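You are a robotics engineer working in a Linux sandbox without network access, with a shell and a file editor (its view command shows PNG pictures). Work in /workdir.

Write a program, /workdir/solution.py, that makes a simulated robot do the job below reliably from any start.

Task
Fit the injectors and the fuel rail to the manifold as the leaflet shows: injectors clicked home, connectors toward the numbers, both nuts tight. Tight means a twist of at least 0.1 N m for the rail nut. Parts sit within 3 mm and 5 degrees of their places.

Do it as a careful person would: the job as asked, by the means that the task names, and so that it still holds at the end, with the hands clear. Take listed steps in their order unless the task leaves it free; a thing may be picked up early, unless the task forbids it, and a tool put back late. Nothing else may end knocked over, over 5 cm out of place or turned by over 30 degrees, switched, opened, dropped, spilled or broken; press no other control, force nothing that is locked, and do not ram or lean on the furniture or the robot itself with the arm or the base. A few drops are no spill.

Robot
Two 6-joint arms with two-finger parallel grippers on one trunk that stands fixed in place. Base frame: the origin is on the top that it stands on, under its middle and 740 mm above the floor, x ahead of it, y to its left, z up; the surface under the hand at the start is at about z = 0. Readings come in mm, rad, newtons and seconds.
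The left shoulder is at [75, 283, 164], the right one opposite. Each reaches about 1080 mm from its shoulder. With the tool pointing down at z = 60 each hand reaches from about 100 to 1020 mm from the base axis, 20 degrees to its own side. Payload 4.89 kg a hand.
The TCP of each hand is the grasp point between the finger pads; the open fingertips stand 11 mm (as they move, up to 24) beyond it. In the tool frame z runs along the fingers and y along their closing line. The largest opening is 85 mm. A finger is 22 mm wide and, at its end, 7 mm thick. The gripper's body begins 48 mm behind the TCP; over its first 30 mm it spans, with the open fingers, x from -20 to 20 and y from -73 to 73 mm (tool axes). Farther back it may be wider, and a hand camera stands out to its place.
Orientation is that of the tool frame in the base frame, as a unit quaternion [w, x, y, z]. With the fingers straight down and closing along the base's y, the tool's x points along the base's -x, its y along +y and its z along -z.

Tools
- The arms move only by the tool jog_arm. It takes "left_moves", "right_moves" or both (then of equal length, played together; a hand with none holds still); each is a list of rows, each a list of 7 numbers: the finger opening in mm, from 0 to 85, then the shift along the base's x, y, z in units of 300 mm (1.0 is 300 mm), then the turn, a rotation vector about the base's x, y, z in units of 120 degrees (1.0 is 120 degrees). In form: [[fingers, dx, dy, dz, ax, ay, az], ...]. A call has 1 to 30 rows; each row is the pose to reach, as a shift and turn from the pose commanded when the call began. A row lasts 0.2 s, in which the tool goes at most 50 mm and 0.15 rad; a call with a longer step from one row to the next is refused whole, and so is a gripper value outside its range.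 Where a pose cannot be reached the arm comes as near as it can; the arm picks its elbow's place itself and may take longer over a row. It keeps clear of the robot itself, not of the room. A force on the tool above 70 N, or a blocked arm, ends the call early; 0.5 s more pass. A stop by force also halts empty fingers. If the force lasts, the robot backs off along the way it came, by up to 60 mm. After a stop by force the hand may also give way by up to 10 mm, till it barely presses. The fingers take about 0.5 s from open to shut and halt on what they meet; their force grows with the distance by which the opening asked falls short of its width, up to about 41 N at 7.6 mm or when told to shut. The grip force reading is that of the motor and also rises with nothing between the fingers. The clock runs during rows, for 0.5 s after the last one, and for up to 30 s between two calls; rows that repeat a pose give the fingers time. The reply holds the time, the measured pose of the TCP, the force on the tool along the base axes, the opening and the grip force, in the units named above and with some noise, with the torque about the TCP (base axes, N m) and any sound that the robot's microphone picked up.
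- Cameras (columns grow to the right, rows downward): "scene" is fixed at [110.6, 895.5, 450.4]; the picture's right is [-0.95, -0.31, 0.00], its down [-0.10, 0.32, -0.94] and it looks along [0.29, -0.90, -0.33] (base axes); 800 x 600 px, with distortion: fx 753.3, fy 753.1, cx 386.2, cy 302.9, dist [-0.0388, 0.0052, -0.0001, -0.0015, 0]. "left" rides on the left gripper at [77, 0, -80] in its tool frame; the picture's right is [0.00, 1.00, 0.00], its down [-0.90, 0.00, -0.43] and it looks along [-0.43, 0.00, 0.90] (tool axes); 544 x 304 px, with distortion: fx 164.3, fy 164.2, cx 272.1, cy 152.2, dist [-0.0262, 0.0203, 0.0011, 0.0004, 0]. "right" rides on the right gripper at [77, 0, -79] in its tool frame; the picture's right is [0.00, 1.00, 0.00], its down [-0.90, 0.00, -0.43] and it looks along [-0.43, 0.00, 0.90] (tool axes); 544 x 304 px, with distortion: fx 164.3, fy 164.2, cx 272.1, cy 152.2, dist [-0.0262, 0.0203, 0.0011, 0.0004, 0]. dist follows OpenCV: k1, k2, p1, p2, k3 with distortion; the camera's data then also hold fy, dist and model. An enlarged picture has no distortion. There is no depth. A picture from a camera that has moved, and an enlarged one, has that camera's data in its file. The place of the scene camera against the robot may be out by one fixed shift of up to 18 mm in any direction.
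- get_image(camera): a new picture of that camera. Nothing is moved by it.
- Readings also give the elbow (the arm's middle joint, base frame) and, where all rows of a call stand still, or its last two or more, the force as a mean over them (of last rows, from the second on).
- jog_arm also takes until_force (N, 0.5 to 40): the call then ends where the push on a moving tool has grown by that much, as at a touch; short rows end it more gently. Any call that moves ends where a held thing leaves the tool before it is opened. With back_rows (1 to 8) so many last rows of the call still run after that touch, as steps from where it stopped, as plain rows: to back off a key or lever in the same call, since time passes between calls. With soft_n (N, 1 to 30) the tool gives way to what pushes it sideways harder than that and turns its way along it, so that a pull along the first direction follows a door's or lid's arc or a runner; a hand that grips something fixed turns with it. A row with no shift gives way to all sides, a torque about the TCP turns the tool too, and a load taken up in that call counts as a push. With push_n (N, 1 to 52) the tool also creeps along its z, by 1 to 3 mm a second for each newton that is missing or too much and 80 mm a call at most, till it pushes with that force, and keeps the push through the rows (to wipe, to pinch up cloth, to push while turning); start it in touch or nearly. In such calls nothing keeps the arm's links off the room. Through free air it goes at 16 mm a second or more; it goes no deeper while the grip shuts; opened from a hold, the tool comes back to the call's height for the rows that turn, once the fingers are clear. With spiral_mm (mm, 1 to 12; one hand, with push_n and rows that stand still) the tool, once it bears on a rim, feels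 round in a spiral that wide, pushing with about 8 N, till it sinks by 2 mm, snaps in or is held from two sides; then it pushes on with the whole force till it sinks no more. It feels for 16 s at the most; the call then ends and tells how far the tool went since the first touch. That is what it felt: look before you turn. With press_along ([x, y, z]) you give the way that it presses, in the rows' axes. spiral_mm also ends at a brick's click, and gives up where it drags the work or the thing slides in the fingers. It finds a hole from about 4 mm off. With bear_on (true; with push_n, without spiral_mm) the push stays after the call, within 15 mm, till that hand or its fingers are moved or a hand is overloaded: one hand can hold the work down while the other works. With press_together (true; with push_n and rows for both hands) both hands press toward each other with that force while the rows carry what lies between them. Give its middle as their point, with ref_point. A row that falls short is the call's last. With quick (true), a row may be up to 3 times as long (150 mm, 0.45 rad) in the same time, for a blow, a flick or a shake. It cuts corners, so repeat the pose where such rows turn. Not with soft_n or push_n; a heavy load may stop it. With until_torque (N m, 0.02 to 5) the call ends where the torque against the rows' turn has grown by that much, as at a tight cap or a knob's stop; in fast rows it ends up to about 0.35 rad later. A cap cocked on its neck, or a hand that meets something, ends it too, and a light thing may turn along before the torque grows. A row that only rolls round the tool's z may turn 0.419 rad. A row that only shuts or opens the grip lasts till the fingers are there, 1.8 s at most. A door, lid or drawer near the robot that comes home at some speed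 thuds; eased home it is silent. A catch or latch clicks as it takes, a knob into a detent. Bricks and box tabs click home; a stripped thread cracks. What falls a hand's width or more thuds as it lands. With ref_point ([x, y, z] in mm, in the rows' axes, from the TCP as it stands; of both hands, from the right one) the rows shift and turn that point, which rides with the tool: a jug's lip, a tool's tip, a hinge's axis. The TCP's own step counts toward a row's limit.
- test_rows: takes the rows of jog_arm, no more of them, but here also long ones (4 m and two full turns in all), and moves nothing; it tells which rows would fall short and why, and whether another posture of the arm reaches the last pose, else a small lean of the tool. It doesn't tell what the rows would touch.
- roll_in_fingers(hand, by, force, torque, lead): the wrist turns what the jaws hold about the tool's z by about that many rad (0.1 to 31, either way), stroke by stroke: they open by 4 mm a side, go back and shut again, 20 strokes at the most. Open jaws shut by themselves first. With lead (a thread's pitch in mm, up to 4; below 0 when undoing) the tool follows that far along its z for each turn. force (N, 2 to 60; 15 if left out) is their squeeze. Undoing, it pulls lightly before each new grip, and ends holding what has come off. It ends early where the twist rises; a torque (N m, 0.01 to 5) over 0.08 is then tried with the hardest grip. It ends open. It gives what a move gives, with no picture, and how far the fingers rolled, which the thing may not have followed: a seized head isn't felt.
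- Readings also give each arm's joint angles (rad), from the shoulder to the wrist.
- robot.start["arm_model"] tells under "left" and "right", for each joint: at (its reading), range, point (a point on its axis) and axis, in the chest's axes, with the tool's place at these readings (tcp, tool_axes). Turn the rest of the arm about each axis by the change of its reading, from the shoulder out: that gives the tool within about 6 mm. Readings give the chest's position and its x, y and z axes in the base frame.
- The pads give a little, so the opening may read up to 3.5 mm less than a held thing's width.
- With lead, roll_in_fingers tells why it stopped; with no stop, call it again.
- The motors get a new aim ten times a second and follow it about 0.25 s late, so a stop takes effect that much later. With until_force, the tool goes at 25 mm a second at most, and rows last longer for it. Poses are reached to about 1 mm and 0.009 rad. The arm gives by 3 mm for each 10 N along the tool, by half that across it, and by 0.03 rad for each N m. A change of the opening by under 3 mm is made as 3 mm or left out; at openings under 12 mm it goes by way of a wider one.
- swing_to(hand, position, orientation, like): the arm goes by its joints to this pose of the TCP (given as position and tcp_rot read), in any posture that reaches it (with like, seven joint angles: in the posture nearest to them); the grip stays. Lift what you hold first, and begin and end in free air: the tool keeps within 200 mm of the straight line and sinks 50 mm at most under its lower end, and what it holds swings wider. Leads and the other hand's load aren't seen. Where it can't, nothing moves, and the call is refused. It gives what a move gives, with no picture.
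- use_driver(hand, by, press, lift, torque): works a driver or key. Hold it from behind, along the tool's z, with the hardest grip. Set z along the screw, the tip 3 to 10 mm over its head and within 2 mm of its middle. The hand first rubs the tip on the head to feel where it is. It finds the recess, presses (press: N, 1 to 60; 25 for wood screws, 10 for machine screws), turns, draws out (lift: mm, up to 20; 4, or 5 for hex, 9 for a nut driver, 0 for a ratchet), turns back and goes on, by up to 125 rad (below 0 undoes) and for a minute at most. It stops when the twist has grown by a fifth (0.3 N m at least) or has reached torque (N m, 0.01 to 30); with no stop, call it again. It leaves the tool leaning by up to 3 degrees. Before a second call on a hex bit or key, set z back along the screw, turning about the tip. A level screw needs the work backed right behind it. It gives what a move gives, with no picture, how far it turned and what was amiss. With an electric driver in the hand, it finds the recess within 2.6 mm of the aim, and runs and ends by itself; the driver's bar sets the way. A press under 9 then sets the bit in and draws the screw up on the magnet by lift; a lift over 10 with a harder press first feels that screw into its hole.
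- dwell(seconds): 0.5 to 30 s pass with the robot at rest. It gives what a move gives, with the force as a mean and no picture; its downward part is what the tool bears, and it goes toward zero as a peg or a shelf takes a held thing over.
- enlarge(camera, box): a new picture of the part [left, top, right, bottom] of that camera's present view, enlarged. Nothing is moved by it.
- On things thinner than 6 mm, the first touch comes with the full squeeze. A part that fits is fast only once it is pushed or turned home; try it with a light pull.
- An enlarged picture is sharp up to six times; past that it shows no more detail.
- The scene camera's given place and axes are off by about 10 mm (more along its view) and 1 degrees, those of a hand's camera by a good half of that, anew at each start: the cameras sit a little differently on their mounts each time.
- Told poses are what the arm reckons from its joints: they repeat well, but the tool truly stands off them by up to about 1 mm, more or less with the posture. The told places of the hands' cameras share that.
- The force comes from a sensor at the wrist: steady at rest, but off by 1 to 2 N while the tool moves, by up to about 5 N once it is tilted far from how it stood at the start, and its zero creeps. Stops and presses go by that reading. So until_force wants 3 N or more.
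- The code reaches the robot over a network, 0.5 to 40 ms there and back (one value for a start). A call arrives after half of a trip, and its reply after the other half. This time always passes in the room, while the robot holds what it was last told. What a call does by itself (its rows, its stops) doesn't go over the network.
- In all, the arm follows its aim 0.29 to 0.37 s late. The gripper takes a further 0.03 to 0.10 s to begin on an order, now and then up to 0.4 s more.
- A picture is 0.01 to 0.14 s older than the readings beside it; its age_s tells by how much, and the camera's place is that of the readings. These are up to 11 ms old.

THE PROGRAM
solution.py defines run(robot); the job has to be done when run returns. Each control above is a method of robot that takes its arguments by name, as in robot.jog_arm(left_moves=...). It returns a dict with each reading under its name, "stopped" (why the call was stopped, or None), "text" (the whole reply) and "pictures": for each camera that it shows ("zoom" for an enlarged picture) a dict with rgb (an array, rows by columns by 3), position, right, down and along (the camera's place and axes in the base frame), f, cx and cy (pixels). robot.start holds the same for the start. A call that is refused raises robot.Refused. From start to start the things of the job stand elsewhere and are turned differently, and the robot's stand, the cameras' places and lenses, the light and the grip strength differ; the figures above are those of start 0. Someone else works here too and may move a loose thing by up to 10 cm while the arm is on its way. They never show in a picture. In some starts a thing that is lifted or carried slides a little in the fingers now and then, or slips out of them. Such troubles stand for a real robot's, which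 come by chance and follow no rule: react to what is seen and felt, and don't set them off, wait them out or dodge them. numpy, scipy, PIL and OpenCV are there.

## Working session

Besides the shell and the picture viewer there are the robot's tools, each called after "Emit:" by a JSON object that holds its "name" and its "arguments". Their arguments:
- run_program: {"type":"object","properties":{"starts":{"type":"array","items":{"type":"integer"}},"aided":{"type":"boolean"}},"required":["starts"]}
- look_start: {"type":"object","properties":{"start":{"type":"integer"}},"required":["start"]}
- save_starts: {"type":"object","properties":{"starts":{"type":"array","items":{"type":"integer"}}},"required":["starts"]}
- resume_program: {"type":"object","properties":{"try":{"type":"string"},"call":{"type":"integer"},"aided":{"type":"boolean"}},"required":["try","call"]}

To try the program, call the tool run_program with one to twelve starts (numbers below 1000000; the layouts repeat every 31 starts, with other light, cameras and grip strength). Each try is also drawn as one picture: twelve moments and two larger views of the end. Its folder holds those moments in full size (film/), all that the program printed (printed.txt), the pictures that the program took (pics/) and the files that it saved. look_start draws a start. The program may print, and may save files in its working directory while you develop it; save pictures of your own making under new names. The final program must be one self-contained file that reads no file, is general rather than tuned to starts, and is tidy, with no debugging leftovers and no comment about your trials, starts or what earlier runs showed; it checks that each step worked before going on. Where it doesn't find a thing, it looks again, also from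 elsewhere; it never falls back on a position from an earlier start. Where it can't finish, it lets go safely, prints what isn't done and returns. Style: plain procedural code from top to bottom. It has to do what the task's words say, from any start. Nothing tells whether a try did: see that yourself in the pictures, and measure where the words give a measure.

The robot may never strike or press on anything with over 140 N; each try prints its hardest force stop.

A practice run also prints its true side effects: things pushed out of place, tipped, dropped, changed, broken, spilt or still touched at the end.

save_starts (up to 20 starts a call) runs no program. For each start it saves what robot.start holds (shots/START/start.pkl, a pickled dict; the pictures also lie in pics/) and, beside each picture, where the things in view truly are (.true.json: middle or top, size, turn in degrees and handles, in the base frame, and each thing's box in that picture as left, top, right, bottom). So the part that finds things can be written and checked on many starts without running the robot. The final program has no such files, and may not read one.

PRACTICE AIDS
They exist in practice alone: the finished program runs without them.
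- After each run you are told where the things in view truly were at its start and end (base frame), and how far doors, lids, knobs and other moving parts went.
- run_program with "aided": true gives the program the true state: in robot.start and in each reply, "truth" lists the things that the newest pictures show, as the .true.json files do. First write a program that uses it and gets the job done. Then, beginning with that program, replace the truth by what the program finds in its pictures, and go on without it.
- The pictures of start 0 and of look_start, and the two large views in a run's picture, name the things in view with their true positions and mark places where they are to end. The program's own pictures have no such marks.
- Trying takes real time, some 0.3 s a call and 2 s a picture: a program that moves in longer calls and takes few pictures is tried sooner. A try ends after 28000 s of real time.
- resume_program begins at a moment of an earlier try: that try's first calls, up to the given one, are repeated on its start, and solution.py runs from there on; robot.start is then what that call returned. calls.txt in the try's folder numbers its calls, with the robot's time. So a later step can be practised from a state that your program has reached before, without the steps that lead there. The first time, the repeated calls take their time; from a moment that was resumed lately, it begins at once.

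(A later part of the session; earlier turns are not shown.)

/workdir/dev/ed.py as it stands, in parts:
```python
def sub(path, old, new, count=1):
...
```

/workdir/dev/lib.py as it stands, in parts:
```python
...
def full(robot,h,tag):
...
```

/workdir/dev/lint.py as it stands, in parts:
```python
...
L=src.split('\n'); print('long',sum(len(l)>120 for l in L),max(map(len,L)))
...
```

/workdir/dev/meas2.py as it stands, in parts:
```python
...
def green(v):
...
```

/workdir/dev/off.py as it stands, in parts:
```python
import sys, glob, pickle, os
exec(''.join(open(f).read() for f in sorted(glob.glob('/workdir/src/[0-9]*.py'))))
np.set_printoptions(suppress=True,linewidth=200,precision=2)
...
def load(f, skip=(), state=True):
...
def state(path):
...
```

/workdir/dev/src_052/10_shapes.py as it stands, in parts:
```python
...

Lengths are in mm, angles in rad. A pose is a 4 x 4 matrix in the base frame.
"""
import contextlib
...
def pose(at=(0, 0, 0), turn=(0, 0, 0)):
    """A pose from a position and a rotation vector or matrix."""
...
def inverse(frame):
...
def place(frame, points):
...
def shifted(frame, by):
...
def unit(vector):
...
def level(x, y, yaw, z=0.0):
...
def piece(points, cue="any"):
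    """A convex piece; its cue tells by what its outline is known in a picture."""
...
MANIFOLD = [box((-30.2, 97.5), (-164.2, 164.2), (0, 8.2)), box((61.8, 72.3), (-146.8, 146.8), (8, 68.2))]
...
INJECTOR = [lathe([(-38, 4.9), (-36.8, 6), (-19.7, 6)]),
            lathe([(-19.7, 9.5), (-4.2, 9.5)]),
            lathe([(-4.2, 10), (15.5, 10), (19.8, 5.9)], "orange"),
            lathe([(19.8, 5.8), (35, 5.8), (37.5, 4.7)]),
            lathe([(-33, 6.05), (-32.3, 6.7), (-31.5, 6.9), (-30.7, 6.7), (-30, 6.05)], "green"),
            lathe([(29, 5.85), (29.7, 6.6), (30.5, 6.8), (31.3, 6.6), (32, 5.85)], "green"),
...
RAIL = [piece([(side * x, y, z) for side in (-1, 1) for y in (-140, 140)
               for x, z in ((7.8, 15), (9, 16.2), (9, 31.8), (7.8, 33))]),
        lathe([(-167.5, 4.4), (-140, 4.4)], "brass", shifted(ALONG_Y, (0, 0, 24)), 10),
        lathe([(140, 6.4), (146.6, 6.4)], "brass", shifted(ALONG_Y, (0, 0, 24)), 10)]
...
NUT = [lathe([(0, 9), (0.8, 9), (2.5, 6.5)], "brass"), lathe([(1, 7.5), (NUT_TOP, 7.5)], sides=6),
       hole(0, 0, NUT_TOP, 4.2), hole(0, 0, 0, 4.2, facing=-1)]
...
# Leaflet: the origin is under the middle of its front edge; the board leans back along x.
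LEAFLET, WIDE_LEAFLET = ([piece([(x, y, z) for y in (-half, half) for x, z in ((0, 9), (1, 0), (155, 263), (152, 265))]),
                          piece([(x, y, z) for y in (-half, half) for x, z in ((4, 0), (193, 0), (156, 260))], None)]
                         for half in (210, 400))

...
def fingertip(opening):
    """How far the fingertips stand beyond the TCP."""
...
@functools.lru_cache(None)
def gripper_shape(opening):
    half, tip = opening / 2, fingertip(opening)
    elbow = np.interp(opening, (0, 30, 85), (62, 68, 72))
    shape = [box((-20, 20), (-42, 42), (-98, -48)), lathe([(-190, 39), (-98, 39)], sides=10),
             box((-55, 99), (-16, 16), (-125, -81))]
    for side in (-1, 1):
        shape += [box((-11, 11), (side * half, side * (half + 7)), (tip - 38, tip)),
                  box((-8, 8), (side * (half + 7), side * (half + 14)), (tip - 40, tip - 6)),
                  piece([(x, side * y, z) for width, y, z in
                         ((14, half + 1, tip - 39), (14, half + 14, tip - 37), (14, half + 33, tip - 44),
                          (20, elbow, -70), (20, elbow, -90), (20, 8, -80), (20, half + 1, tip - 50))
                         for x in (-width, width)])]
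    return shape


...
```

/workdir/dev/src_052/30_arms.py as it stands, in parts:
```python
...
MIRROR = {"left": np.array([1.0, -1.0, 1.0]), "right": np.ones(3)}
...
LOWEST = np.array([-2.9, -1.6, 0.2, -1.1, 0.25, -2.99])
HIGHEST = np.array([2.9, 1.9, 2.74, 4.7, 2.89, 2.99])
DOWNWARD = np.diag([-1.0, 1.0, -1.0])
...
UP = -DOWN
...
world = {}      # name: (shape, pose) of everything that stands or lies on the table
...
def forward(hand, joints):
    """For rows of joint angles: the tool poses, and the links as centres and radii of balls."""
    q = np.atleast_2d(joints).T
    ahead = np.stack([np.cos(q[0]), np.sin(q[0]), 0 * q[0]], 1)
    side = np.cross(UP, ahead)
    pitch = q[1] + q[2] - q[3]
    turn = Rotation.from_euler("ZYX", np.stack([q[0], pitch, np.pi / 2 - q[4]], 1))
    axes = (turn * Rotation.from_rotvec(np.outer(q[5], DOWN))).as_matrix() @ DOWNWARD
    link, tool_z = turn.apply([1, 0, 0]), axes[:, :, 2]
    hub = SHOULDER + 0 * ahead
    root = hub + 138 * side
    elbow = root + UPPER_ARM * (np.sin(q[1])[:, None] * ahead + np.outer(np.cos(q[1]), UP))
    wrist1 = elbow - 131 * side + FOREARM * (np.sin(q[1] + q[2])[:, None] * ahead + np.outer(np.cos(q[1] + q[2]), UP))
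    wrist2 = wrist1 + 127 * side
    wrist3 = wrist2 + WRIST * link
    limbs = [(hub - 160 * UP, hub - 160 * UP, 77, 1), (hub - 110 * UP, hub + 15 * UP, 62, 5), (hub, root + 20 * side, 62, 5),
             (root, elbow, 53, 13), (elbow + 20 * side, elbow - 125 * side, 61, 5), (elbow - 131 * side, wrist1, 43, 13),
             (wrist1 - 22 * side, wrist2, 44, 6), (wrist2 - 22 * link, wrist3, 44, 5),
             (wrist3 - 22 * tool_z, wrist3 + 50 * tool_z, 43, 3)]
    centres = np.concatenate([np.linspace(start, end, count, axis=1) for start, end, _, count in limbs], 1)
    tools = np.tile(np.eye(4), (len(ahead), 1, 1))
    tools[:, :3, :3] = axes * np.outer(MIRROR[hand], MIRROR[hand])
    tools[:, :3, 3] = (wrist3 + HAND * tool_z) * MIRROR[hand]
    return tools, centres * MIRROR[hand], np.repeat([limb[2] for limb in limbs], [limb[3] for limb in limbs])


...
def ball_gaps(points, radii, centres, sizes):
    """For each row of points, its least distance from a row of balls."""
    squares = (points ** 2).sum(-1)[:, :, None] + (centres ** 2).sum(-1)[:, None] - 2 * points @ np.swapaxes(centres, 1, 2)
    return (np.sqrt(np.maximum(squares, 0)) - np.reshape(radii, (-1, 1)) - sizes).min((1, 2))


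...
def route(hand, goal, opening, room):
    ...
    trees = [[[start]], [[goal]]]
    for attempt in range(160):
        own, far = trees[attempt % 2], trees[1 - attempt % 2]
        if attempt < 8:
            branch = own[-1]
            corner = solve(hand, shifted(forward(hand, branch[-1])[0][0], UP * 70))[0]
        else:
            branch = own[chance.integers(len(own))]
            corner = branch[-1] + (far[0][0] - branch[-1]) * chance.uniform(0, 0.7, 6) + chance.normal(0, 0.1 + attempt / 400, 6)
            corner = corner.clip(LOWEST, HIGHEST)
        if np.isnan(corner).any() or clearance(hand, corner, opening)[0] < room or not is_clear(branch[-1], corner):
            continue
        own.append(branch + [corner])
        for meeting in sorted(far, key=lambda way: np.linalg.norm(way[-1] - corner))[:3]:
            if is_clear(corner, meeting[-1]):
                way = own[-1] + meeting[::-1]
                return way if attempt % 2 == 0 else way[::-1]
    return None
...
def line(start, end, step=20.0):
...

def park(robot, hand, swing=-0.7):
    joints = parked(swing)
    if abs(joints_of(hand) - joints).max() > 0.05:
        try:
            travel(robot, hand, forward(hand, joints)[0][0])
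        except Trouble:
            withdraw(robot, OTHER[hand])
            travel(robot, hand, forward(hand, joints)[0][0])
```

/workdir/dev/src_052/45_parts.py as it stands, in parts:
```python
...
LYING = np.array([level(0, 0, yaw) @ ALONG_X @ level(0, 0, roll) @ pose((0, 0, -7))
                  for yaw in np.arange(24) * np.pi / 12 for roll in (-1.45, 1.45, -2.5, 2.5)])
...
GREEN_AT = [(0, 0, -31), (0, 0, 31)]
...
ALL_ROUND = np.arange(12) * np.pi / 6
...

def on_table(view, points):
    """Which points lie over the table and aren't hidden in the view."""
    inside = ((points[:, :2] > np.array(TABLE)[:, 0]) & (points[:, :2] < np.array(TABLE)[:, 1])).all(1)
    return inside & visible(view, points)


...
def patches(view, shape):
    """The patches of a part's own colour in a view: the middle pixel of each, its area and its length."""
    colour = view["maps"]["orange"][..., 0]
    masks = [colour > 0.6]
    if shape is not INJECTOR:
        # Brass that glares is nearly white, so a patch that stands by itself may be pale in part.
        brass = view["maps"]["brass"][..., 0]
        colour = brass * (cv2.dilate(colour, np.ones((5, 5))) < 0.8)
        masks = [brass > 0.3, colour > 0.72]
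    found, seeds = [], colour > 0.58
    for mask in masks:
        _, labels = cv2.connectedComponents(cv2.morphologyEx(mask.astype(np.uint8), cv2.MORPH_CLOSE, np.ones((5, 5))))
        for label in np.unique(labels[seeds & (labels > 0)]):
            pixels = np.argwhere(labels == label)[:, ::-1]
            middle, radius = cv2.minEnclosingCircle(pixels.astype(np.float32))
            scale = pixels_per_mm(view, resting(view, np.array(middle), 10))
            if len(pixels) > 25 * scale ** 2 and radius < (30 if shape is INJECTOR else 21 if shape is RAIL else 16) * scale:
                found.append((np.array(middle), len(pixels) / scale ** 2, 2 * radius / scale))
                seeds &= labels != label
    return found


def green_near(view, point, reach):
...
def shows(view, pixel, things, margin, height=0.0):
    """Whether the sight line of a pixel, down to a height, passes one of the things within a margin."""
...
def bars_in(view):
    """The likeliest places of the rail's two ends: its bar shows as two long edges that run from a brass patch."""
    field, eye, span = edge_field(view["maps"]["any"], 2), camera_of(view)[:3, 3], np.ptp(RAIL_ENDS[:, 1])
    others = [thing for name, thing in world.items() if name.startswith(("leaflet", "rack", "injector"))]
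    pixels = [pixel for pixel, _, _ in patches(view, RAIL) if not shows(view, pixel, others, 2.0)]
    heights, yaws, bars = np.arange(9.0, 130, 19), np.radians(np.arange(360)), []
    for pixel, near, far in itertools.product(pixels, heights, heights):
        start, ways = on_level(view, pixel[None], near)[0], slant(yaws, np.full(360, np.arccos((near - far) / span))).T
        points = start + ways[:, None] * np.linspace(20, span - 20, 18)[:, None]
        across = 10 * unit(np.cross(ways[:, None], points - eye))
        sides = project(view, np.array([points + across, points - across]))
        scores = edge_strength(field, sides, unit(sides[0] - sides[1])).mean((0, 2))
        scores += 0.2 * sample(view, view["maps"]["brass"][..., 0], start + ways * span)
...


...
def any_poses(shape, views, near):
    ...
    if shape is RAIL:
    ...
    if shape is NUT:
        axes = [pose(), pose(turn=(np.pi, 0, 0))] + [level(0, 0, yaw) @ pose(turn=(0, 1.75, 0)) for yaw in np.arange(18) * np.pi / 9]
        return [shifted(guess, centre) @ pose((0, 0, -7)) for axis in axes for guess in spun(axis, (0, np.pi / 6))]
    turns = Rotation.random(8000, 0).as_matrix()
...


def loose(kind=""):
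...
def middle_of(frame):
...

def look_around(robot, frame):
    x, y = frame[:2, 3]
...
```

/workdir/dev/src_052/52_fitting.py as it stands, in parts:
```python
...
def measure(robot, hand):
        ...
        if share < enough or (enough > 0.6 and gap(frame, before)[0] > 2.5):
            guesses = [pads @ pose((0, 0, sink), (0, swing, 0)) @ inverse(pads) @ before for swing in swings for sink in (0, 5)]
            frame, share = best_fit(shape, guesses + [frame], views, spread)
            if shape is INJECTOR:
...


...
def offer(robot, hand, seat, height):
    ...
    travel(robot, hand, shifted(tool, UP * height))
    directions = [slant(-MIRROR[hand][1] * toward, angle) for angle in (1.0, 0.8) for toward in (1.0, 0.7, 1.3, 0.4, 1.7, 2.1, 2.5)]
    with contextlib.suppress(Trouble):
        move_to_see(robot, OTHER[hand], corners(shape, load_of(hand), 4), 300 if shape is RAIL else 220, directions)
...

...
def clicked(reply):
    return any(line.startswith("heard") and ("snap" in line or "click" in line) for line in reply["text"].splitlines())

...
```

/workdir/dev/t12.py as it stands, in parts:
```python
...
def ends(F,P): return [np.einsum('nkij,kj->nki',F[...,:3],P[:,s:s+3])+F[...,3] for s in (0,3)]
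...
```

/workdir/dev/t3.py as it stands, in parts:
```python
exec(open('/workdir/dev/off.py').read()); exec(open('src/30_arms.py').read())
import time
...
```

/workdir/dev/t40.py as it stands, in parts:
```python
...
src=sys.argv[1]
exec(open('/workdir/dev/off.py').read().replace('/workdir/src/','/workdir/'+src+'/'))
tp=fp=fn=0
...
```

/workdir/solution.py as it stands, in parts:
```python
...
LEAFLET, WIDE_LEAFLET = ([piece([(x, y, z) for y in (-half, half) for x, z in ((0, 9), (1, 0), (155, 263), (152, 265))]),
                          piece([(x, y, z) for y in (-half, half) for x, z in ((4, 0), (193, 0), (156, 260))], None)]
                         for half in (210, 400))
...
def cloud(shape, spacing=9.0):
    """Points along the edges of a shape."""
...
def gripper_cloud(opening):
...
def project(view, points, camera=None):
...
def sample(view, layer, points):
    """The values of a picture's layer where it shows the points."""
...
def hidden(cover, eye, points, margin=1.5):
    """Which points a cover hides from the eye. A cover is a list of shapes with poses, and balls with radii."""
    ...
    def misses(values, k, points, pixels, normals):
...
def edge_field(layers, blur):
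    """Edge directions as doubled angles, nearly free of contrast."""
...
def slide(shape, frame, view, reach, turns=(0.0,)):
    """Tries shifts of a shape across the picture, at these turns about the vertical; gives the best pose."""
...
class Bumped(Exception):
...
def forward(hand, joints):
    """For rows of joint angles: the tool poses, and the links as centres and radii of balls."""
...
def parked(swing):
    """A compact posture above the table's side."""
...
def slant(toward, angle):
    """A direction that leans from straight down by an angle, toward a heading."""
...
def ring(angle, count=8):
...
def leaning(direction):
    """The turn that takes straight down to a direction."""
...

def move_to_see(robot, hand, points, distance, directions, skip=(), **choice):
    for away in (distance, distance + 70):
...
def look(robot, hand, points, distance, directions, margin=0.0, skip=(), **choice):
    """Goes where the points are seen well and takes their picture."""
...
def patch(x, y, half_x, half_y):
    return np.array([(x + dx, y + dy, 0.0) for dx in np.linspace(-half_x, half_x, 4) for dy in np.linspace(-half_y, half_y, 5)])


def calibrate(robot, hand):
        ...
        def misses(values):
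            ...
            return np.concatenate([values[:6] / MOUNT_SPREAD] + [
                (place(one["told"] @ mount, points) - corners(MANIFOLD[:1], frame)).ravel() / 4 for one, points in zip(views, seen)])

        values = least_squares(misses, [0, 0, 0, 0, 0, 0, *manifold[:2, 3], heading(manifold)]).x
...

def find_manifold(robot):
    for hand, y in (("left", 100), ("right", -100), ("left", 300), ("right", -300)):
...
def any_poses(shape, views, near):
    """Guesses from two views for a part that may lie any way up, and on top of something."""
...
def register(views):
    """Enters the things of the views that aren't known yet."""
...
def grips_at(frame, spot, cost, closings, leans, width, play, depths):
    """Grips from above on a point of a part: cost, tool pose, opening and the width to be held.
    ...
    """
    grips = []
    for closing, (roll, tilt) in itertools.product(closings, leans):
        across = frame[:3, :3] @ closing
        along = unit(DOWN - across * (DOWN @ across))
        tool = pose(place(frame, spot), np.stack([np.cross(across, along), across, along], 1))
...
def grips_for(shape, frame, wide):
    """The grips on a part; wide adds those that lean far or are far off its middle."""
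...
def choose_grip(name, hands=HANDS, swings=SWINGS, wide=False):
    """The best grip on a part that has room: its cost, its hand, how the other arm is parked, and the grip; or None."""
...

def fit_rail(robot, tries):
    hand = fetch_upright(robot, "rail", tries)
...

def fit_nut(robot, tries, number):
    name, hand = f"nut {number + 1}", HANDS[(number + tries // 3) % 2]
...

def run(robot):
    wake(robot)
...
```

```bash
cd /workdir && cat > dev/tidy.py <<'EOF'
import re
R={
('10_shapes',144,146):'''LEAFLET, WIDE_LEAFLET = (
    [piece([(x, y, z) for y in (-half, half) for x, z in ((0, 9), (1, 0), (155, 263), (152, 265))]),
     piece([(x, y, z) for y in (-half, half) for x, z in ((4, 0), (193, 0), (156, 260))], None)] for half in (210, 400))''',
('10_shapes',178):'''    plain = [part["points"] for part in shape if part["solid"] and len(part["points"]) < 30]
    corners = np.concatenate(plain + [points[:1]])''',
('20_vision',13):'''    warm = np.clip(((rgb[..., :1] - rgb[..., 1:] - (10, 45)) / (20, 40)).min(2), 0, 1)
    pale = np.clip((rgb[..., 0] - 215) / 30, 0, 1) * warm''',
('20_vision',108):'''        cues = np.full(seen.sum(), part["cue"], "U6")
        found.append((points[seen], unit(span[edge][seen]), outward[edge][seen], cues))''',
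('20_vision',160):'''        moved = place(frame @ pose(values[:3], values[3:6]), points)
        return ((project(views[k], moved, camera) - pixels) * normals).sum(1)''',
('20_vision',171):'''                nudged = change + 1e-4 * (np.arange(len(change)) == column)
                slopes[-1][:, column] = (misses(nudged, k, *match) - now) / 1e-4''',
('20_vision',199):'''    real, imaginary = (map_coordinates(field[..., k], spots, order=1) for k in (0, 1))
    return ways.real * real + ways.imag * imaginary''',
('20_vision',214):'''            window = field[row:row + 2 * span + 1, column:column + 2 * span + 1]
            score += window @ np.float32([nx * nx - ny * ny, 2 * nx * ny])''',
('30_arms',66,69):'''    limbs = [(hub - 160 * UP, hub - 160 * UP, 77, 1), (hub - 110 * UP, hub + 15 * UP, 62, 5),
             (hub, root + 20 * side, 62, 5), (root, elbow, 53, 13), (elbow + 20 * side, elbow - 125 * side, 61, 5),
             (elbow - 131 * side, wrist1, 43, 13), (wrist1 - 22 * side, wrist2, 44, 6),
             (wrist2 - 22 * link, wrist3, 44, 5), (wrist3 - 22 * tool_z, wrist3 + 50 * tool_z, 43, 3)]''',
('30_arms',105):'''    squares = (points ** 2).sum(-1)[:, :, None] + (centres ** 2).sum(-1)[:, None]
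    squares = squares - 2 * points @ np.swapaxes(centres, 1, 2)''',
('30_arms',186):'''            corner = branch[-1] + (far[0][0] - branch[-1]) * chance.uniform(0, 0.7, 6)
            corner = corner + chance.normal(0, 0.1 + attempt / 400, 6)''',
('30_arms',293):'''    yaws = np.arange(8) * np.pi / 4
    tools = np.array([level(240, -160 * MIRROR[hand][1], yaw, 240) @ pose(turn=DOWNWARD) for yaw in yaws])''',
('40_look',62):'''    eyes = middle - np.array(directions) * distance
    shaded = np.repeat([hidden(around, eye, spots, 0.0).mean() for eye in eyes], len(yaws))''',
('40_look',111):'''        flat = cv2.remap(view["maps"]["any"], pixels, None, cv2.INTER_LINEAR, borderMode=cv2.BORDER_REPLICATE)
        field = edge_field(flat, 1.0)''',
('40_look',159):'''    return np.array([(x + dx, y + dy, 0.0)
                     for dx in np.linspace(-half_x, half_x, 4) for dy in np.linspace(-half_y, half_y, 5)])''',
('40_look',167,168):'''    sides = ((0, 0, 0, 330), (0, 0, 0.45, 260), (0.8, outward + np.pi, 0.3, 300),
             (1.55, np.pi, 0.2, 330), (-0.8, np.pi, 0.35, 300), (-1.55, outward + np.pi, 0.3, 330))
    for yaw, toward, angle, distance in sides:''',
('40_look',173):'''        rises = (0,) if views else (-14, 0, 14)
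        guesses = [slide(MANIFOLD, shifted(manifold, UP * rise), view, 28, turns) for rise in rises]''',
('40_look',183):'''                (place(one["told"] @ mount, points) - corners(MANIFOLD[:1], frame)).ravel() / 4
                for one, points in zip(views, seen)])''',
('40_look',206):'''    """Finds the leaflet's board, which faces the robot. While it is known roughly, it counts as much wider."""''',
('45_parts',5):'''# Points of an injector that are orange, that are not, and that are green.
ORANGE_AT = [(x, 0, z) for x in (-6, 0, 6) for z in (-1, 6, 13)]
ORANGE_AT += [(x, 0, x / 2.7 + z) for x in (14, 20) for z in (-1.5, 1.5, 4.5)]''',
('45_parts',86):'''            if len(pixels) > 25 * scale ** 2 and radius < largest * scale:''',
('45_parts',105,106):'''    scores = 0
    for weight, layer, at in layers:
        points = spots[:, None, None] + np.array([place(lying, at) for lying in LYING])
        scores = scores + weight * sample(view, layer, points).mean(2)''',
('45_parts',126):'''    """The poses of the loose injectors in a view; only the place is right for one that doesn't lie flat."""''',
('45_parts',128):'''    known = [(INJECTOR, frame) for frame in found] + named("injector")''',
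('45_parts',139):'''    others = named("loose rail", "loose injector", "injector", "nut")''',
('45_parts',144):'''        if (area > 40 and length > 10 and on_table(view, middle[None])[0]
                and not shows(view, pixel, others, 3.0, foot[2])):''',
('45_parts',217):'''        axes = [pose(), pose(turn=(np.pi, 0, 0))]
        axes += [level(0, 0, yaw) @ pose(turn=(0, 1.75, 0)) for yaw in np.arange(18) * np.pi / 9]''',
('45_parts',220,221):'''    scores = 0
    for view in views:
        for layer, at in ((view["maps"]["orange"][..., 0], ORANGE_AT), (green_near(view, centre, 4), GREEN_AT)):
            points = centre + (np.array(at) - (5, 0, 7)) @ np.swapaxes(turns, 1, 2)
            scores = scores + sample(view, layer, points).mean(1)''',
('45_parts',251):'''            away = [np.linalg.norm(middle_of(frame) - middle_of(world[name][1])) for name in loose(kind)]
            if min(away, default=np.inf) > (17 if shape is NUT else 28):''',
('50_picking',28):'''                extra = rank + 4 * abs(roll) + 3 * abs(tilt) + (depths[0] - depth) ** 2 / 10
                grips.append((cost + extra, grip, width + more, width))''',
('50_picking',48,49):'''    grips = []
    for closing, offset in itertools.product(np.array(ring(np.pi / 2, 24)) @ frame[:3, :3], wide * (0, -5, 5)):
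        spot = (0, 0, 7) + offset * np.cross(closing, up)
        grips += grips_at(frame, spot, 9 + abs(offset) / 3, [closing], leans, 16, (14, 9), (4, 2))''',
('50_picking',60):'''    """An injector is best held by its sleeve, which leaves the body free for the other hand; at worst by its ends."""''',
('50_picking',66,68):'''    for z, cost, width in ((-17, 0, 19), (-23, 1, 19), (-33, 6, 13), (32, 3, 13), (38, 5, 13)):
        for grip in grips_at(frame, (0, 0, z), cost, (across, -across), leans, width, (13, 6), (7.5, 5.5, 3.5, 2)):
            if place(inverse(grip[1]) @ frame, (0, 0, np.clip(z, -31, 30)))[2] < fingertip(width) - 1.5:
                grips.append(grip)
    return grips''',
('50_picking',151):'''    directions = [first] + ring(0.25) + ring(0.5) + ring(0.8)
    views = [look(robot, hand, corners(shape, frame), distance, directions, 25, [name])]''',
('50_picking',191):'''        hindmost = min(place(frame, [(0, 0, -22.5), (0, 0, 21)]), key=way.dot)
        spots = [hindmost + 6 * UP, place(frame, (20, 0, 6)) - 12 * way]''',
('52_fitting',44):'''            guesses = [pads @ pose((0, 0, sink), (0, swing, 0)) @ inverse(pads) @ before
                       for swing in swings for sink in (0, 5)]''',
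('52_fitting',77):'''    directions = [slant(-MIRROR[hand][1] * toward, angle)
                  for angle in (1.0, 0.8) for toward in (1.0, 0.7, 1.3, 0.4, 1.7, 2.1, 2.5)]''',
('55_injectors',8,9):'''    choices = itertools.product(spots, (0, -0.5, 0.5), (0.8, 0.5, 1.1), ALL_ROUND)
    frames = np.array([pose(spot) @ leaning(slant(side * np.pi / 2 + toward, angle)) @ level(0, 0, spin)
                       for spot, toward, angle, spin in choices])''',
}
import glob,os
for p in sorted(glob.glob('dev/src_052/*.py')):
    n=os.path.basename(p)[:-3]; L=open(p).read().split('\n')
    for key in sorted((k for k in R if k[0]==n),key=lambda k:-k[1]):
        L[key[1]-1:key[-1]]=R[key].split('\n')
    s='\n'.join(L)
    s=re.sub(r'\bcorners\(','enclosure(',s); s=re.sub(r'(?<![\w.])sight\(','seen_near(',s); s=re.sub(r'(?<![\w.])roll\(robot','turn_nut(robot',s)
    s=re.sub(r'\bmeeting\(giver','meeting_poses(giver',s); s=re.sub(r'\bpick\(robot','pick_up(robot',s)
    if n=='30_arms': s=re.sub(r'\battempt\b','count',s)
    open(f'src/{n}.py','w').write(s.strip('\n')+('\n' if n=='70_run' else '\n\n\n'))
import sys; sys.path.insert(0,'dev')
from ed import sub
sub('src/45_parts.py','''    found, seeds = [], colour > 0.58
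''','''    found, seeds, largest = [], colour > 0.58, 30 if shape is INJECTOR else 21 if shape is RAIL else 16
''')
sub('src/45_parts.py','''def on_table(''','''def named(*beginnings):
    return [thing for name, thing in world.items() if name.startswith(beginnings)]


def on_table(''')
sub('src/45_parts.py','''[thing for name, thing in world.items() if name.startswith(("leaflet", "rack", "injector"))]''','named("leaflet", "rack", "injector")')
sub('src/52_fitting.py','''    return any(line.startswith("heard") and ("snap" in line or "click" in line) for line in reply["text"].splitlines())''','''    return any(text.startswith("heard") and ("snap" in text or "click" in text) for text in reply["text"].splitlines())''')
sub('src/30_arms.py','''            corner = corner + chance.normal(0, 0.1 + count / 400, 6)
            corner = corner.clip(LOWEST, HIGHEST)
''','''            corner = (corner + chance.normal(0, 0.1 + count / 400, 6)).clip(LOWEST, HIGHEST)
''')
for f,head,doc in (('10_shapes','def gripper_shape(opening):','The gripper with its camera, in the tool frame.'),
 ('30_arms','def park(robot, hand, swing=-0.7):','Takes an arm out of the way, after the other one where that bars it.'),
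 ('40_look','def move_to_see(robot, hand, points, distance, directions, skip=(), **choice):','Goes where the points are seen well, from farther off where there is no room.'),
 ('40_look','def find_manifold(robot):','Looks for the manifold from one place after another.'),
 ('45_parts','def look_around(robot, frame):','Looks over the part of the table around a pose.'),
 ('60_rail','def fit_rail(robot, tries):',"Sets the rail over the studs and presses its cups onto the injectors."),
 ('65_nuts','def fit_nut(robot, tries, number):','Sets a nut on a stud, unless one is there, and runs it down until it is tight on the tab.'),
 ('70_run','def run(robot):',"Does the steps in the leaflet's order, and stops at one that can't be done.")):
    sub(f'src/{f}.py',head+'\n',f'{head}\n    """{doc}"""\n')
sub('src/10_shapes.py','''
Lengths are in mm''','''
Things are found by fitting their shapes to the edges in the hand cameras' pictures; the manifold also serves
to calibrate these cameras. All that is found is kept in a model of the table, through which the arms' ways are
planned. Each step checks its own result and is begun anew where it has failed.

Lengths are in mm''')
EOF
python3 dev/tidy.py && dev/final.sh && python3 dev/lint.py; awk 'length>120 {print FNR": "$0}' solution.py; diff <(cat dev/src_052/*.py) <(cat src/*.py) | grep -c '^[<>]'
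```

```text
2008 solution.py
undefined set()
unused set()
prepare unused {'tries'} shadows 
make_room unused {'tries'} shadows 
finish unused {'tries'} shadows 
no docstring: []
long 0 120
[] [21]
[]
209
```

```bash
cd /workdir && cat > dev/t41.py <<'EOF'
import sys,glob,hashlib
exec(open('/workdir/dev/off.py').read().replace('/workdir/src/','/workdir/'+sys.argv[1]+'/'))
def h(x): return hashlib.md5(str(np.round(np.concatenate([np.ravel(a) for a in x]),3).tolist()).replace('-0.0,','0.0,').encode()).hexdigest()[:6] if len(x) else '-'
run='runs/052_start108'; out=[]
fs=sorted(glob.glob(run+'/v*.pkl')); W=[pickle.load(open(f,'rb'))['who'] for f in fs]
state(sorted(glob.glob(run+'/state*'))[0])
for n in loose(): out.append(h([np.r_[g[0],g[1].ravel(),g[2:]] for g in grips_for(*world[n],True)])); c=choose_grip(n); out.append(c and h([c[3][1]]))
out.append(h(forward('left',parked(0.3)))); out.append(h([gripper_cloud(30),cloud(LEAFLET),cloud(WIDE_LEAFLET)]))
vs=[load(f,'loose') for f,w in zip(fs,W) if 'survey' in w][:8]; register(vs); out.append(h([T for s,T in world.values()]))
ins=[f for f,w in zip(fs,W) if 'inspect' in w]
vs=[load(f,'loose') for f in ins[:2]]; T=min((world[n][1] for n in loose('injector')),key=lambda T:np.linalg.norm(project(vs[0],T[:3,3])-vs[0]['size']/2)); out.append(h(any_poses(INJECTOR,vs,T)))
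vs=[load(f,'loose') for f in ins[-2:]]; out.append(h(any_poses(NUT,vs,world[loose('nut')[0]][1])))
v=[load(f,'all') for f,w in zip(fs,W) if 'calibrate' in w][0]; out.append(h([slide(MANIFOLD,world['manifold'][1],v,28)]))
print(*out)
EOF
python3 dev/t41.py dev/src_052 & python3 dev/t41.py src; wait; sed -n 1,22p solution.py; md5sum solution.py
```

```text
62a378 656fc2 8492e6 7f5466 1c2751 None 659b00 156eb2 187156 723fd3 2c3520 7859f2 3d6f43 87e7e5 bf7812 13c9b1 d87b03 b41d34 0b4b7e 9ac1b7
62a378 656fc2 8492e6 7f5466 1c2751 None 659b00 156eb2 187156 723fd3 2c3520 7859f2 3d6f43 87e7e5 bf7812 13c9b1 d87b03 b41d34 0b4b7e 9ac1b7
"""Fit four injectors, the fuel rail and its two nuts to the manifold.

Things are found by fitting their shapes to the edges in the hand cameras' pictures; the manifold also serves
to calibrate these cameras. All that is found is kept in a model of the table, through which the arms' ways are
planned. Each step checks its own result and is begun anew where it has failed.

Lengths are in mm, angles in rad. A pose is a 4 x 4 matrix in the base frame.
"""
import contextlib
import functools
import itertools

import cv2
import numpy as np
from scipy import fft
from scipy.ndimage import map_coordinates
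from scipy.optimize import least_squares
from scipy.spatial import ConvexHull
from scipy.spatial.transform import Rotation

# ---------------------------------------------------------------- poses

e6550a5aacd1e2dba9aa368d45a4d1a9  solution.py
```

Emit:
{"name": "run_program", "arguments": {"starts": [20,21,22,23,24,25,26,27,28,29,30]}}

```text
start 20: the program ran to its end; ended at 967 s after 348 calls; force stops 0; side effects: none; picture: runs/053_start20/film.png
truly, at the start (base frame, mm): fuel rail middle [491.0, -287.0, 17.0], turned -116.0 degrees; orange injector middle [293.0, 439.0, 9.0], turned -143.0 degrees; orange injector middle [458.0, 82.0, 11.0], turned -14.0 degrees; orange injector middle [415.0, 355.0, 9.0], turned 168.0 degrees; rail nut middle [340.0, -265.0, 7.0], turned 36.0 degrees; rail nut middle [308.0, -207.0, 7.0], turned 7.0 degrees; fuel rail leaflet middle [624.0, 109.0, 133.0], turned -94.0 degrees
truly, at the end (base frame, mm): fuel rail middle [354.0, 19.0, 113.0], turned -90.0 degrees; orange injector middle [328.0, 144.0, 72.0], turned -91.0 degrees; orange injector middle [328.0, -8.0, 72.0], turned -90.0 degrees; orange injector middle [328.0, -84.0, 72.0], turned -91.0 degrees; orange injector middle [328.0, 68.0, 72.0], turned -90.0 degrees; rail nut middle [371.0, -46.0, 137.0], turned 129.0 degrees; rail nut middle [371.0, 106.0, 137.0], turned 67.0 degrees; fuel rail leaflet middle [624.0, 109.0, 133.0], turned -94.0 degrees
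the third injector: the injector can't be passed on as it is held
Done.

start 21: the program ran to its end; ended at 1051 s after 368 calls; force stops 0; side effects: none; picture: runs/053_start21/film.png
truly, at the start (base frame, mm): fuel rail middle [473.0, -203.0, 17.0], turned 12.0 degrees; orange injector middle [246.0, 238.0, 9.0], turned 74.0 degrees; orange injector middle [210.0, 139.0, 9.0], turned 146.0 degrees; orange injector middle [296.0, 321.0, 9.0], turned -125.0 degrees; orange injector middle [290.0, 147.0, 12.0], turned 139.0 degrees; rail nut middle [494.0, -113.0, 7.0], turned 46.0 degrees; rail nut middle [252.0, -36.0, 7.0], turned -171.0 degrees; fuel rail leaflet middle [620.0, 326.0, 133.0], turned -78.0 degrees
truly, at the end (base frame, mm): fuel rail middle [354.0, 119.0, 113.0], turned -90.0 degrees; orange injector middle [328.0, 244.0, 72.0], turned -90.0 degrees; orange injector middle [328.0, 168.0, 72.0], turned -90.0 degrees; orange injector middle [328.0, 92.0, 72.0], turned -90.0 degrees; orange injector middle [328.0, 16.0, 72.0], turned -90.0 degrees; rail nut middle [371.0, 54.0, 137.0], turned 131.0 degrees; rail nut middle [371.0, 206.0, 137.0], turned -112.0 degrees
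the second injector: the part has moved
the second injector: the part has slipped out of the left hand
Done.

start 22: the program ran to its end; ended at 957 s after 340 calls; force stops 0; side effects: none; picture: runs/053_start22/film.png
truly, at the start (base frame, mm): fuel rail middle [458.0, -268.0, 17.0], turned -134.0 degrees; orange injector middle [462.0, 409.0, 9.0], turned 82.0 degrees; orange injector middle [159.0, 282.0, 9.0], turned 34.0 degrees; orange injector middle [195.0, 141.0, 9.0], turned 171.0 degrees; orange injector middle [442.0, 223.0, 9.0], turned 72.0 degrees; rail nut middle [222.0, 31.0, 7.0], turned 13.0 degrees; rail nut middle [248.0, -155.0, 7.0], turned -33.0 degrees; fuel rail leaflet middle [630.0, 156.0, 133.0], turned -87.0 degrees
truly, at the end (base frame, mm): fuel rail middle [354.0, 18.0, 113.0], turned -90.0 degrees; orange injector middle [328.0, -8.0, 72.0], turned -90.0 degrees; orange injector middle [328.0, -84.0, 72.0], turned -90.0 degrees; rail nut middle [371.0, 106.0, 137.0], turned 69.0 degrees; rail nut middle [371.0, -46.0, 137.0], turned 71.0 degrees
Done.

start 23: the program ran to its end; ended at 1008 s after 370 calls; force stops 0; side effects: none; picture: runs/053_start23/film.png
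truly, at the start (base frame, mm): fuel rail middle [478.0, -208.0, 17.0], turned -128.0 degrees; orange injector middle [497.0, 379.0, 9.0], turned -25.0 degrees; orange injector middle [229.0, 94.0, 9.0], turned 115.0 degrees; orange injector middle [372.0, 307.0, 11.0], turned -177.0 degrees; orange injector middle [426.0, 393.0, 9.0], turned -3.0 degrees; rail nut middle [209.0, -126.0, 7.0], turned 142.0 degrees; rail nut middle [212.0, 152.0, 7.0], turned 172.0 degrees; fuel rail leaflet middle [642.0, 208.0, 133.0], turned -86.0 degrees
truly, at the end (base frame, mm): fuel rail middle [354.0, 119.0, 113.0], turned -90.0 degrees; orange injector middle [328.0, 168.0, 72.0], turned -90.0 degrees; orange injector middle [328.0, 244.0, 72.0], turned -90.0 degrees; orange injector middle [328.0, 16.0, 72.0], turned -90.0 degrees; orange injector middle [328.0, 92.0, 72.0], turned -90.0 degrees; rail nut middle [371.0, 54.0, 137.0], turned -170.0 degrees; rail nut middle [371.0, 206.0, 137.0], turned -112.0 degrees
the second injector: the part has slipped out of the right hand
the third injector: the part has slipped out of the left hand
Done.

start 24: the program ran to its end; ended at 1247 s after 407 calls; force stops 0; side effects: none; picture: runs/053_start24/film.png
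truly, at the start (base frame, mm): fuel rail middle [449.0, -326.0, 17.0], turned -109.0 degrees; orange injector middle [176.0, 135.0, 10.0], turned 161.0 degrees; orange injector middle [379.0, 145.0, 9.0], turned -5.0 degrees; orange injector middle [196.0, 456.0, 9.0], turned -137.0 degrees; orange injector middle [80.0, 165.0, 9.0], turned 70.0 degrees; rail nut middle [405.0, -137.0, 7.0], turned -27.0 degrees; rail nut middle [17.0, -102.0, 7.0], turned 45.0 degrees; fuel rail leaflet middle [520.0, 150.0, 133.0], turned -95.0 degrees
truly, at the end (base frame, mm): fuel rail middle [254.0, 69.0, 113.0], turned -90.0 degrees; orange injector middle [228.0, 194.0, 72.0], turned -90.0 degrees; orange injector middle [228.0, -34.0, 72.0], turned -90.0 degrees; orange injector middle [228.0, 42.0, 72.0], turned -90.0 degrees; orange injector middle [228.0, 118.0, 72.0], turned -90.0 degrees; rail nut middle [271.0, 156.0, 137.0], turned 68.0 degrees; rail nut middle [271.0, 4.0, 137.0], turned 71.0 degrees; fuel rail leaflet middle [520.0, 150.0, 133.0], turned -95.0 degrees
the second injector: the part has moved
the third injector: there is no room to grip the loose injector 4
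the third injector: the loose injector 5 isn't where it was
the third injector: the loose injector 2 isn't where it was
the fourth injector: the loose injector 14 isn't where it was
the fourth injector: the injector can't be passed on as it is held
Done.

start 25: the program ran to its end; ended at 1038 s after 355 calls; force stops 0; side effects: none; picture: runs/053_start25/film.png
truly, at the start (base frame, mm): fuel rail middle [343.0, -260.0, 17.0], turned 174.0 degrees; orange injector middle [148.0, 141.0, 9.0], turned 86.0 degrees; orange injector middle [432.0, 150.0, 9.0], turned -62.0 degrees; orange injector middle [199.0, 501.0, 9.0], turned 31.0 degrees; orange injector middle [108.0, 241.0, 9.0], turned 129.0 degrees; rail nut middle [204.0, 42.0, 7.0], turned -93.0 degrees; rail nut middle [428.0, 60.0, 7.0], turned -31.0 degrees; fuel rail leaflet middle [609.0, 72.0, 133.0], turned -88.0 degrees
truly, at the end (base frame, mm): fuel rail middle [304.0, 69.0, 113.0], turned -90.0 degrees; orange injector middle [278.0, -34.0, 72.0], turned -90.0 degrees; orange injector middle [278.0, 42.0, 72.0], turned -90.0 degrees; orange injector middle [278.0, 118.0, 72.0], turned -89.0 degrees; orange injector middle [278.0, 194.0, 72.0], turned -91.0 degrees; rail nut middle [321.0, 156.0, 137.0], turned -49.0 degrees; rail nut middle [321.0, 4.0, 137.0], turned -166.0 degrees
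the first injector: the injector has turned in the hand
the fourth injector: the injector can't be passed on as it is held
Done.

start 26: the program ran to its end; ended at 1081 s after 353 calls; force stops 0; side effects: none; picture: runs/053_start26/film.png
truly, at the start (base frame, mm): fuel rail middle [343.0, -290.0, 17.0], turned -40.0 degrees; orange injector middle [249.0, 404.0, 9.0], turned -46.0 degrees; orange injector middle [211.0, 194.0, 9.0], turned -22.0 degrees; orange injector middle [456.0, 171.0, 11.0], turned 35.0 degrees; orange injector middle [204.0, 294.0, 9.0], turned -58.0 degrees; rail nut middle [194.0, 24.0, 7.0], turned -16.0 degrees; rail nut middle [227.0, 117.0, 7.0], turned -111.0 degrees; fuel rail leaflet middle [669.0, 145.0, 133.0], turned -91.0 degrees
truly, at the end (base frame, mm): fuel rail middle [354.0, 69.0, 113.0], turned -90.0 degrees; orange injector middle [328.0, -34.0, 72.0], turned -90.0 degrees; orange injector middle [328.0, 194.0, 72.0], turned -90.0 degrees; orange injector middle [328.0, 42.0, 72.0], turned -90.0 degrees; rail nut middle [371.0, 4.0, 137.0], turned -109.0 degrees; rail nut middle [371.0, 156.0, 137.0], turned -50.0 degrees
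the first injector: the right hand stopped short: None
the fourth injector: the injector can't be passed on as it is held
Done.

start 27: the program ran to its end; ended at 948 s after 331 calls; force stops 0; side effects: none; picture: runs/053_start27/film.png
truly, at the start (base frame, mm): fuel rail middle [175.0, -53.0, 17.0], turned 88.0 degrees; orange injector middle [463.0, 315.0, 9.0], turned 172.0 degrees; orange injector middle [243.0, 223.0, 9.0], turned 110.0 degrees; orange injector middle [242.0, 294.0, 9.0], turned 160.0 degrees; orange injector middle [459.0, 92.0, 10.0], turned -64.0 degrees; rail nut middle [337.0, -262.0, 7.0], turned 46.0 degrees; rail nut middle [385.0, -176.0, 7.0], turned -19.0 degrees; fuel rail leaflet middle [644.0, 137.0, 133.0], turned -95.0 degrees
truly, at the end (base frame, mm): fuel rail middle [354.0, 19.0, 113.0], turned -90.0 degrees; orange injector middle [328.0, -8.0, 72.0], turned -90.0 degrees; orange injector middle [328.0, -84.0, 72.0], turned -90.0 degrees; orange injector middle [328.0, 68.0, 72.0], turned -90.0 degrees; orange injector middle [328.0, 144.0, 72.0], turned -90.0 degrees; rail nut middle [371.0, -46.0, 137.0], turned 129.0 degrees; rail nut middle [371.0, 106.0, 137.0], turned 66.0 degrees; fuel rail leaflet middle [644.0, 137.0, 133.0], turned -95.0 degrees
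Done.

start 28: the program ran to its end; ended at 1007 s after 345 calls; force stops 0; side effects: none; picture: runs/053_start28/film.png
truly, at the start (base frame, mm): fuel rail middle [235.0, -387.0, 17.0], turned 98.0 degrees; orange injector middle [390.0, 347.0, 9.0], turned -131.0 degrees; orange injector middle [107.0, 61.0, 9.0], turned -132.0 degrees; orange injector middle [275.0, 213.0, 13.0], turned 111.0 degrees; orange injector middle [358.0, 260.0, 9.0], turned 162.0 degrees; rail nut middle [97.0, -54.0, 7.0], turned 70.0 degrees; rail nut middle [413.0, -199.0, 7.0], turned -176.0 degrees; fuel rail leaflet middle [519.0, 60.0, 133.0], turned -89.0 degrees
truly, at the end (base frame, mm): fuel rail middle [254.0, 19.0, 113.0], turned -90.0 degrees; orange injector middle [228.0, 144.0, 72.0], turned -90.0 degrees; orange injector middle [228.0, -84.0, 72.0], turned -90.0 degrees; orange injector middle [228.0, -8.0, 72.0], turned -90.0 degrees; orange injector middle [228.0, 68.0, 72.0], turned -90.0 degrees; rail nut middle [271.0, 106.0, 137.0], turned 8.0 degrees; rail nut middle [271.0, -46.0, 137.0], turned -54.0 degrees; fuel rail leaflet middle [519.0, 60.0, 133.0], turned -89.0 degrees
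Done.

start 29: the program ran to its end; ended at 951 s after 328 calls; force stops 0; side effects: none; picture: runs/053_start29/film.png
truly, at the start (base frame, mm): fuel rail middle [528.0, -254.0, 17.0], turned -167.0 degrees; orange injector middle [400.0, 60.0, 12.0], turned 60.0 degrees; orange injector middle [249.0, 425.0, 17.0], turned 2.0 degrees; orange injector middle [418.0, 208.0, 9.0], turned 113.0 degrees; orange injector middle [133.0, 24.0, 9.0], turned -17.0 degrees; rail nut middle [323.0, -334.0, 7.0], turned 167.0 degrees; rail nut middle [150.0, -109.0, 7.0], turned -153.0 degrees; fuel rail leaflet middle [588.0, 49.0, 133.0], turned -90.0 degrees
truly, at the end (base frame, mm): fuel rail middle [304.0, 19.0, 113.0], turned -90.0 degrees; orange injector middle [278.0, 144.0, 72.0], turned -90.0 degrees; orange injector middle [278.0, 68.0, 72.0], turned -90.0 degrees; orange injector middle [278.0, -8.0, 72.0], turned -90.0 degrees; orange injector middle [278.0, -84.0, 72.0], turned -90.0 degrees; rail nut middle [321.0, -46.0, 137.0], turned -50.0 degrees; rail nut middle [321.0, 106.0, 137.0], turned -112.0 degrees; fuel rail leaflet middle [588.0, 49.0, 133.0], turned -90.0 degrees
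Done.

start 30: the program ran to its end; ended at 1371 s after 482 calls; force stops 0; side effects: none; picture: runs/053_start30/film.png
truly, at the start (base frame, mm): fuel rail middle [537.0, -328.0, 17.0], turned -168.0 degrees; orange injector middle [213.0, 284.0, 9.0], turned 1.0 degrees; orange injector middle [221.0, 145.0, 9.0], turned 106.0 degrees; orange injector middle [113.0, 108.0, 9.0], turned 145.0 degrees; orange injector middle [216.0, -4.0, 9.0], turned -32.0 degrees; rail nut middle [422.0, -181.0, 7.0], turned 83.0 degrees; rail nut middle [247.0, 70.0, 7.0], turned -15.0 degrees; fuel rail leaflet middle [606.0, 237.0, 133.0], turned -92.0 degrees
truly, at the end (base frame, mm): fuel rail middle [354.0, 19.0, 113.0], turned -90.0 degrees; orange injector middle [328.0, -8.0, 72.0], turned -90.0 degrees; orange injector middle [328.0, -84.0, 72.0], turned -90.0 degrees; rail nut middle [371.0, -46.0, 137.0], turned -169.0 degrees; rail nut middle [371.0, 106.0, 137.0], turned 70.0 degrees
the third injector: the part has slipped out of the right hand
the rail: the part has slipped out of the right hand
the rail: the rail had to be laid down to be gripped anew
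the rail: the rail had to be laid down to be gripped anew
the rail: the rail had to be laid down to be gripped anew
the rail: the rail had to be laid down to be gripped anew
the rail: the part has slipped out of the right hand
Done.
```

```bash
cd /workdir && cp solution.py dev/solution_053.py && cat > dev/lastpics.py <<'EOF'
import sys,glob,cv2,numpy as np
rows=[]
for r in sys.argv[1:]:
    P=sorted(glob.glob(f'/workdir/runs/{r}/pics/*_zoom.png'))[-7:]
    ims=[cv2.resize(cv2.imread(p),(228,128),interpolation=cv2.INTER_AREA) for p in P]
    row=np.hstack(ims); cv2.putText(row,r,(3,12),0,.45,(0,0,0),3); cv2.putText(row,r,(3,12),0,.45,(0,255,255),1); rows.append(row)
cv2.imwrite('/workdir/pics/a.png',np.vstack(rows))
EOF
python3 dev/lastpics.py 053_start22 053_start26 053_start30
```

```text
(no output)
```

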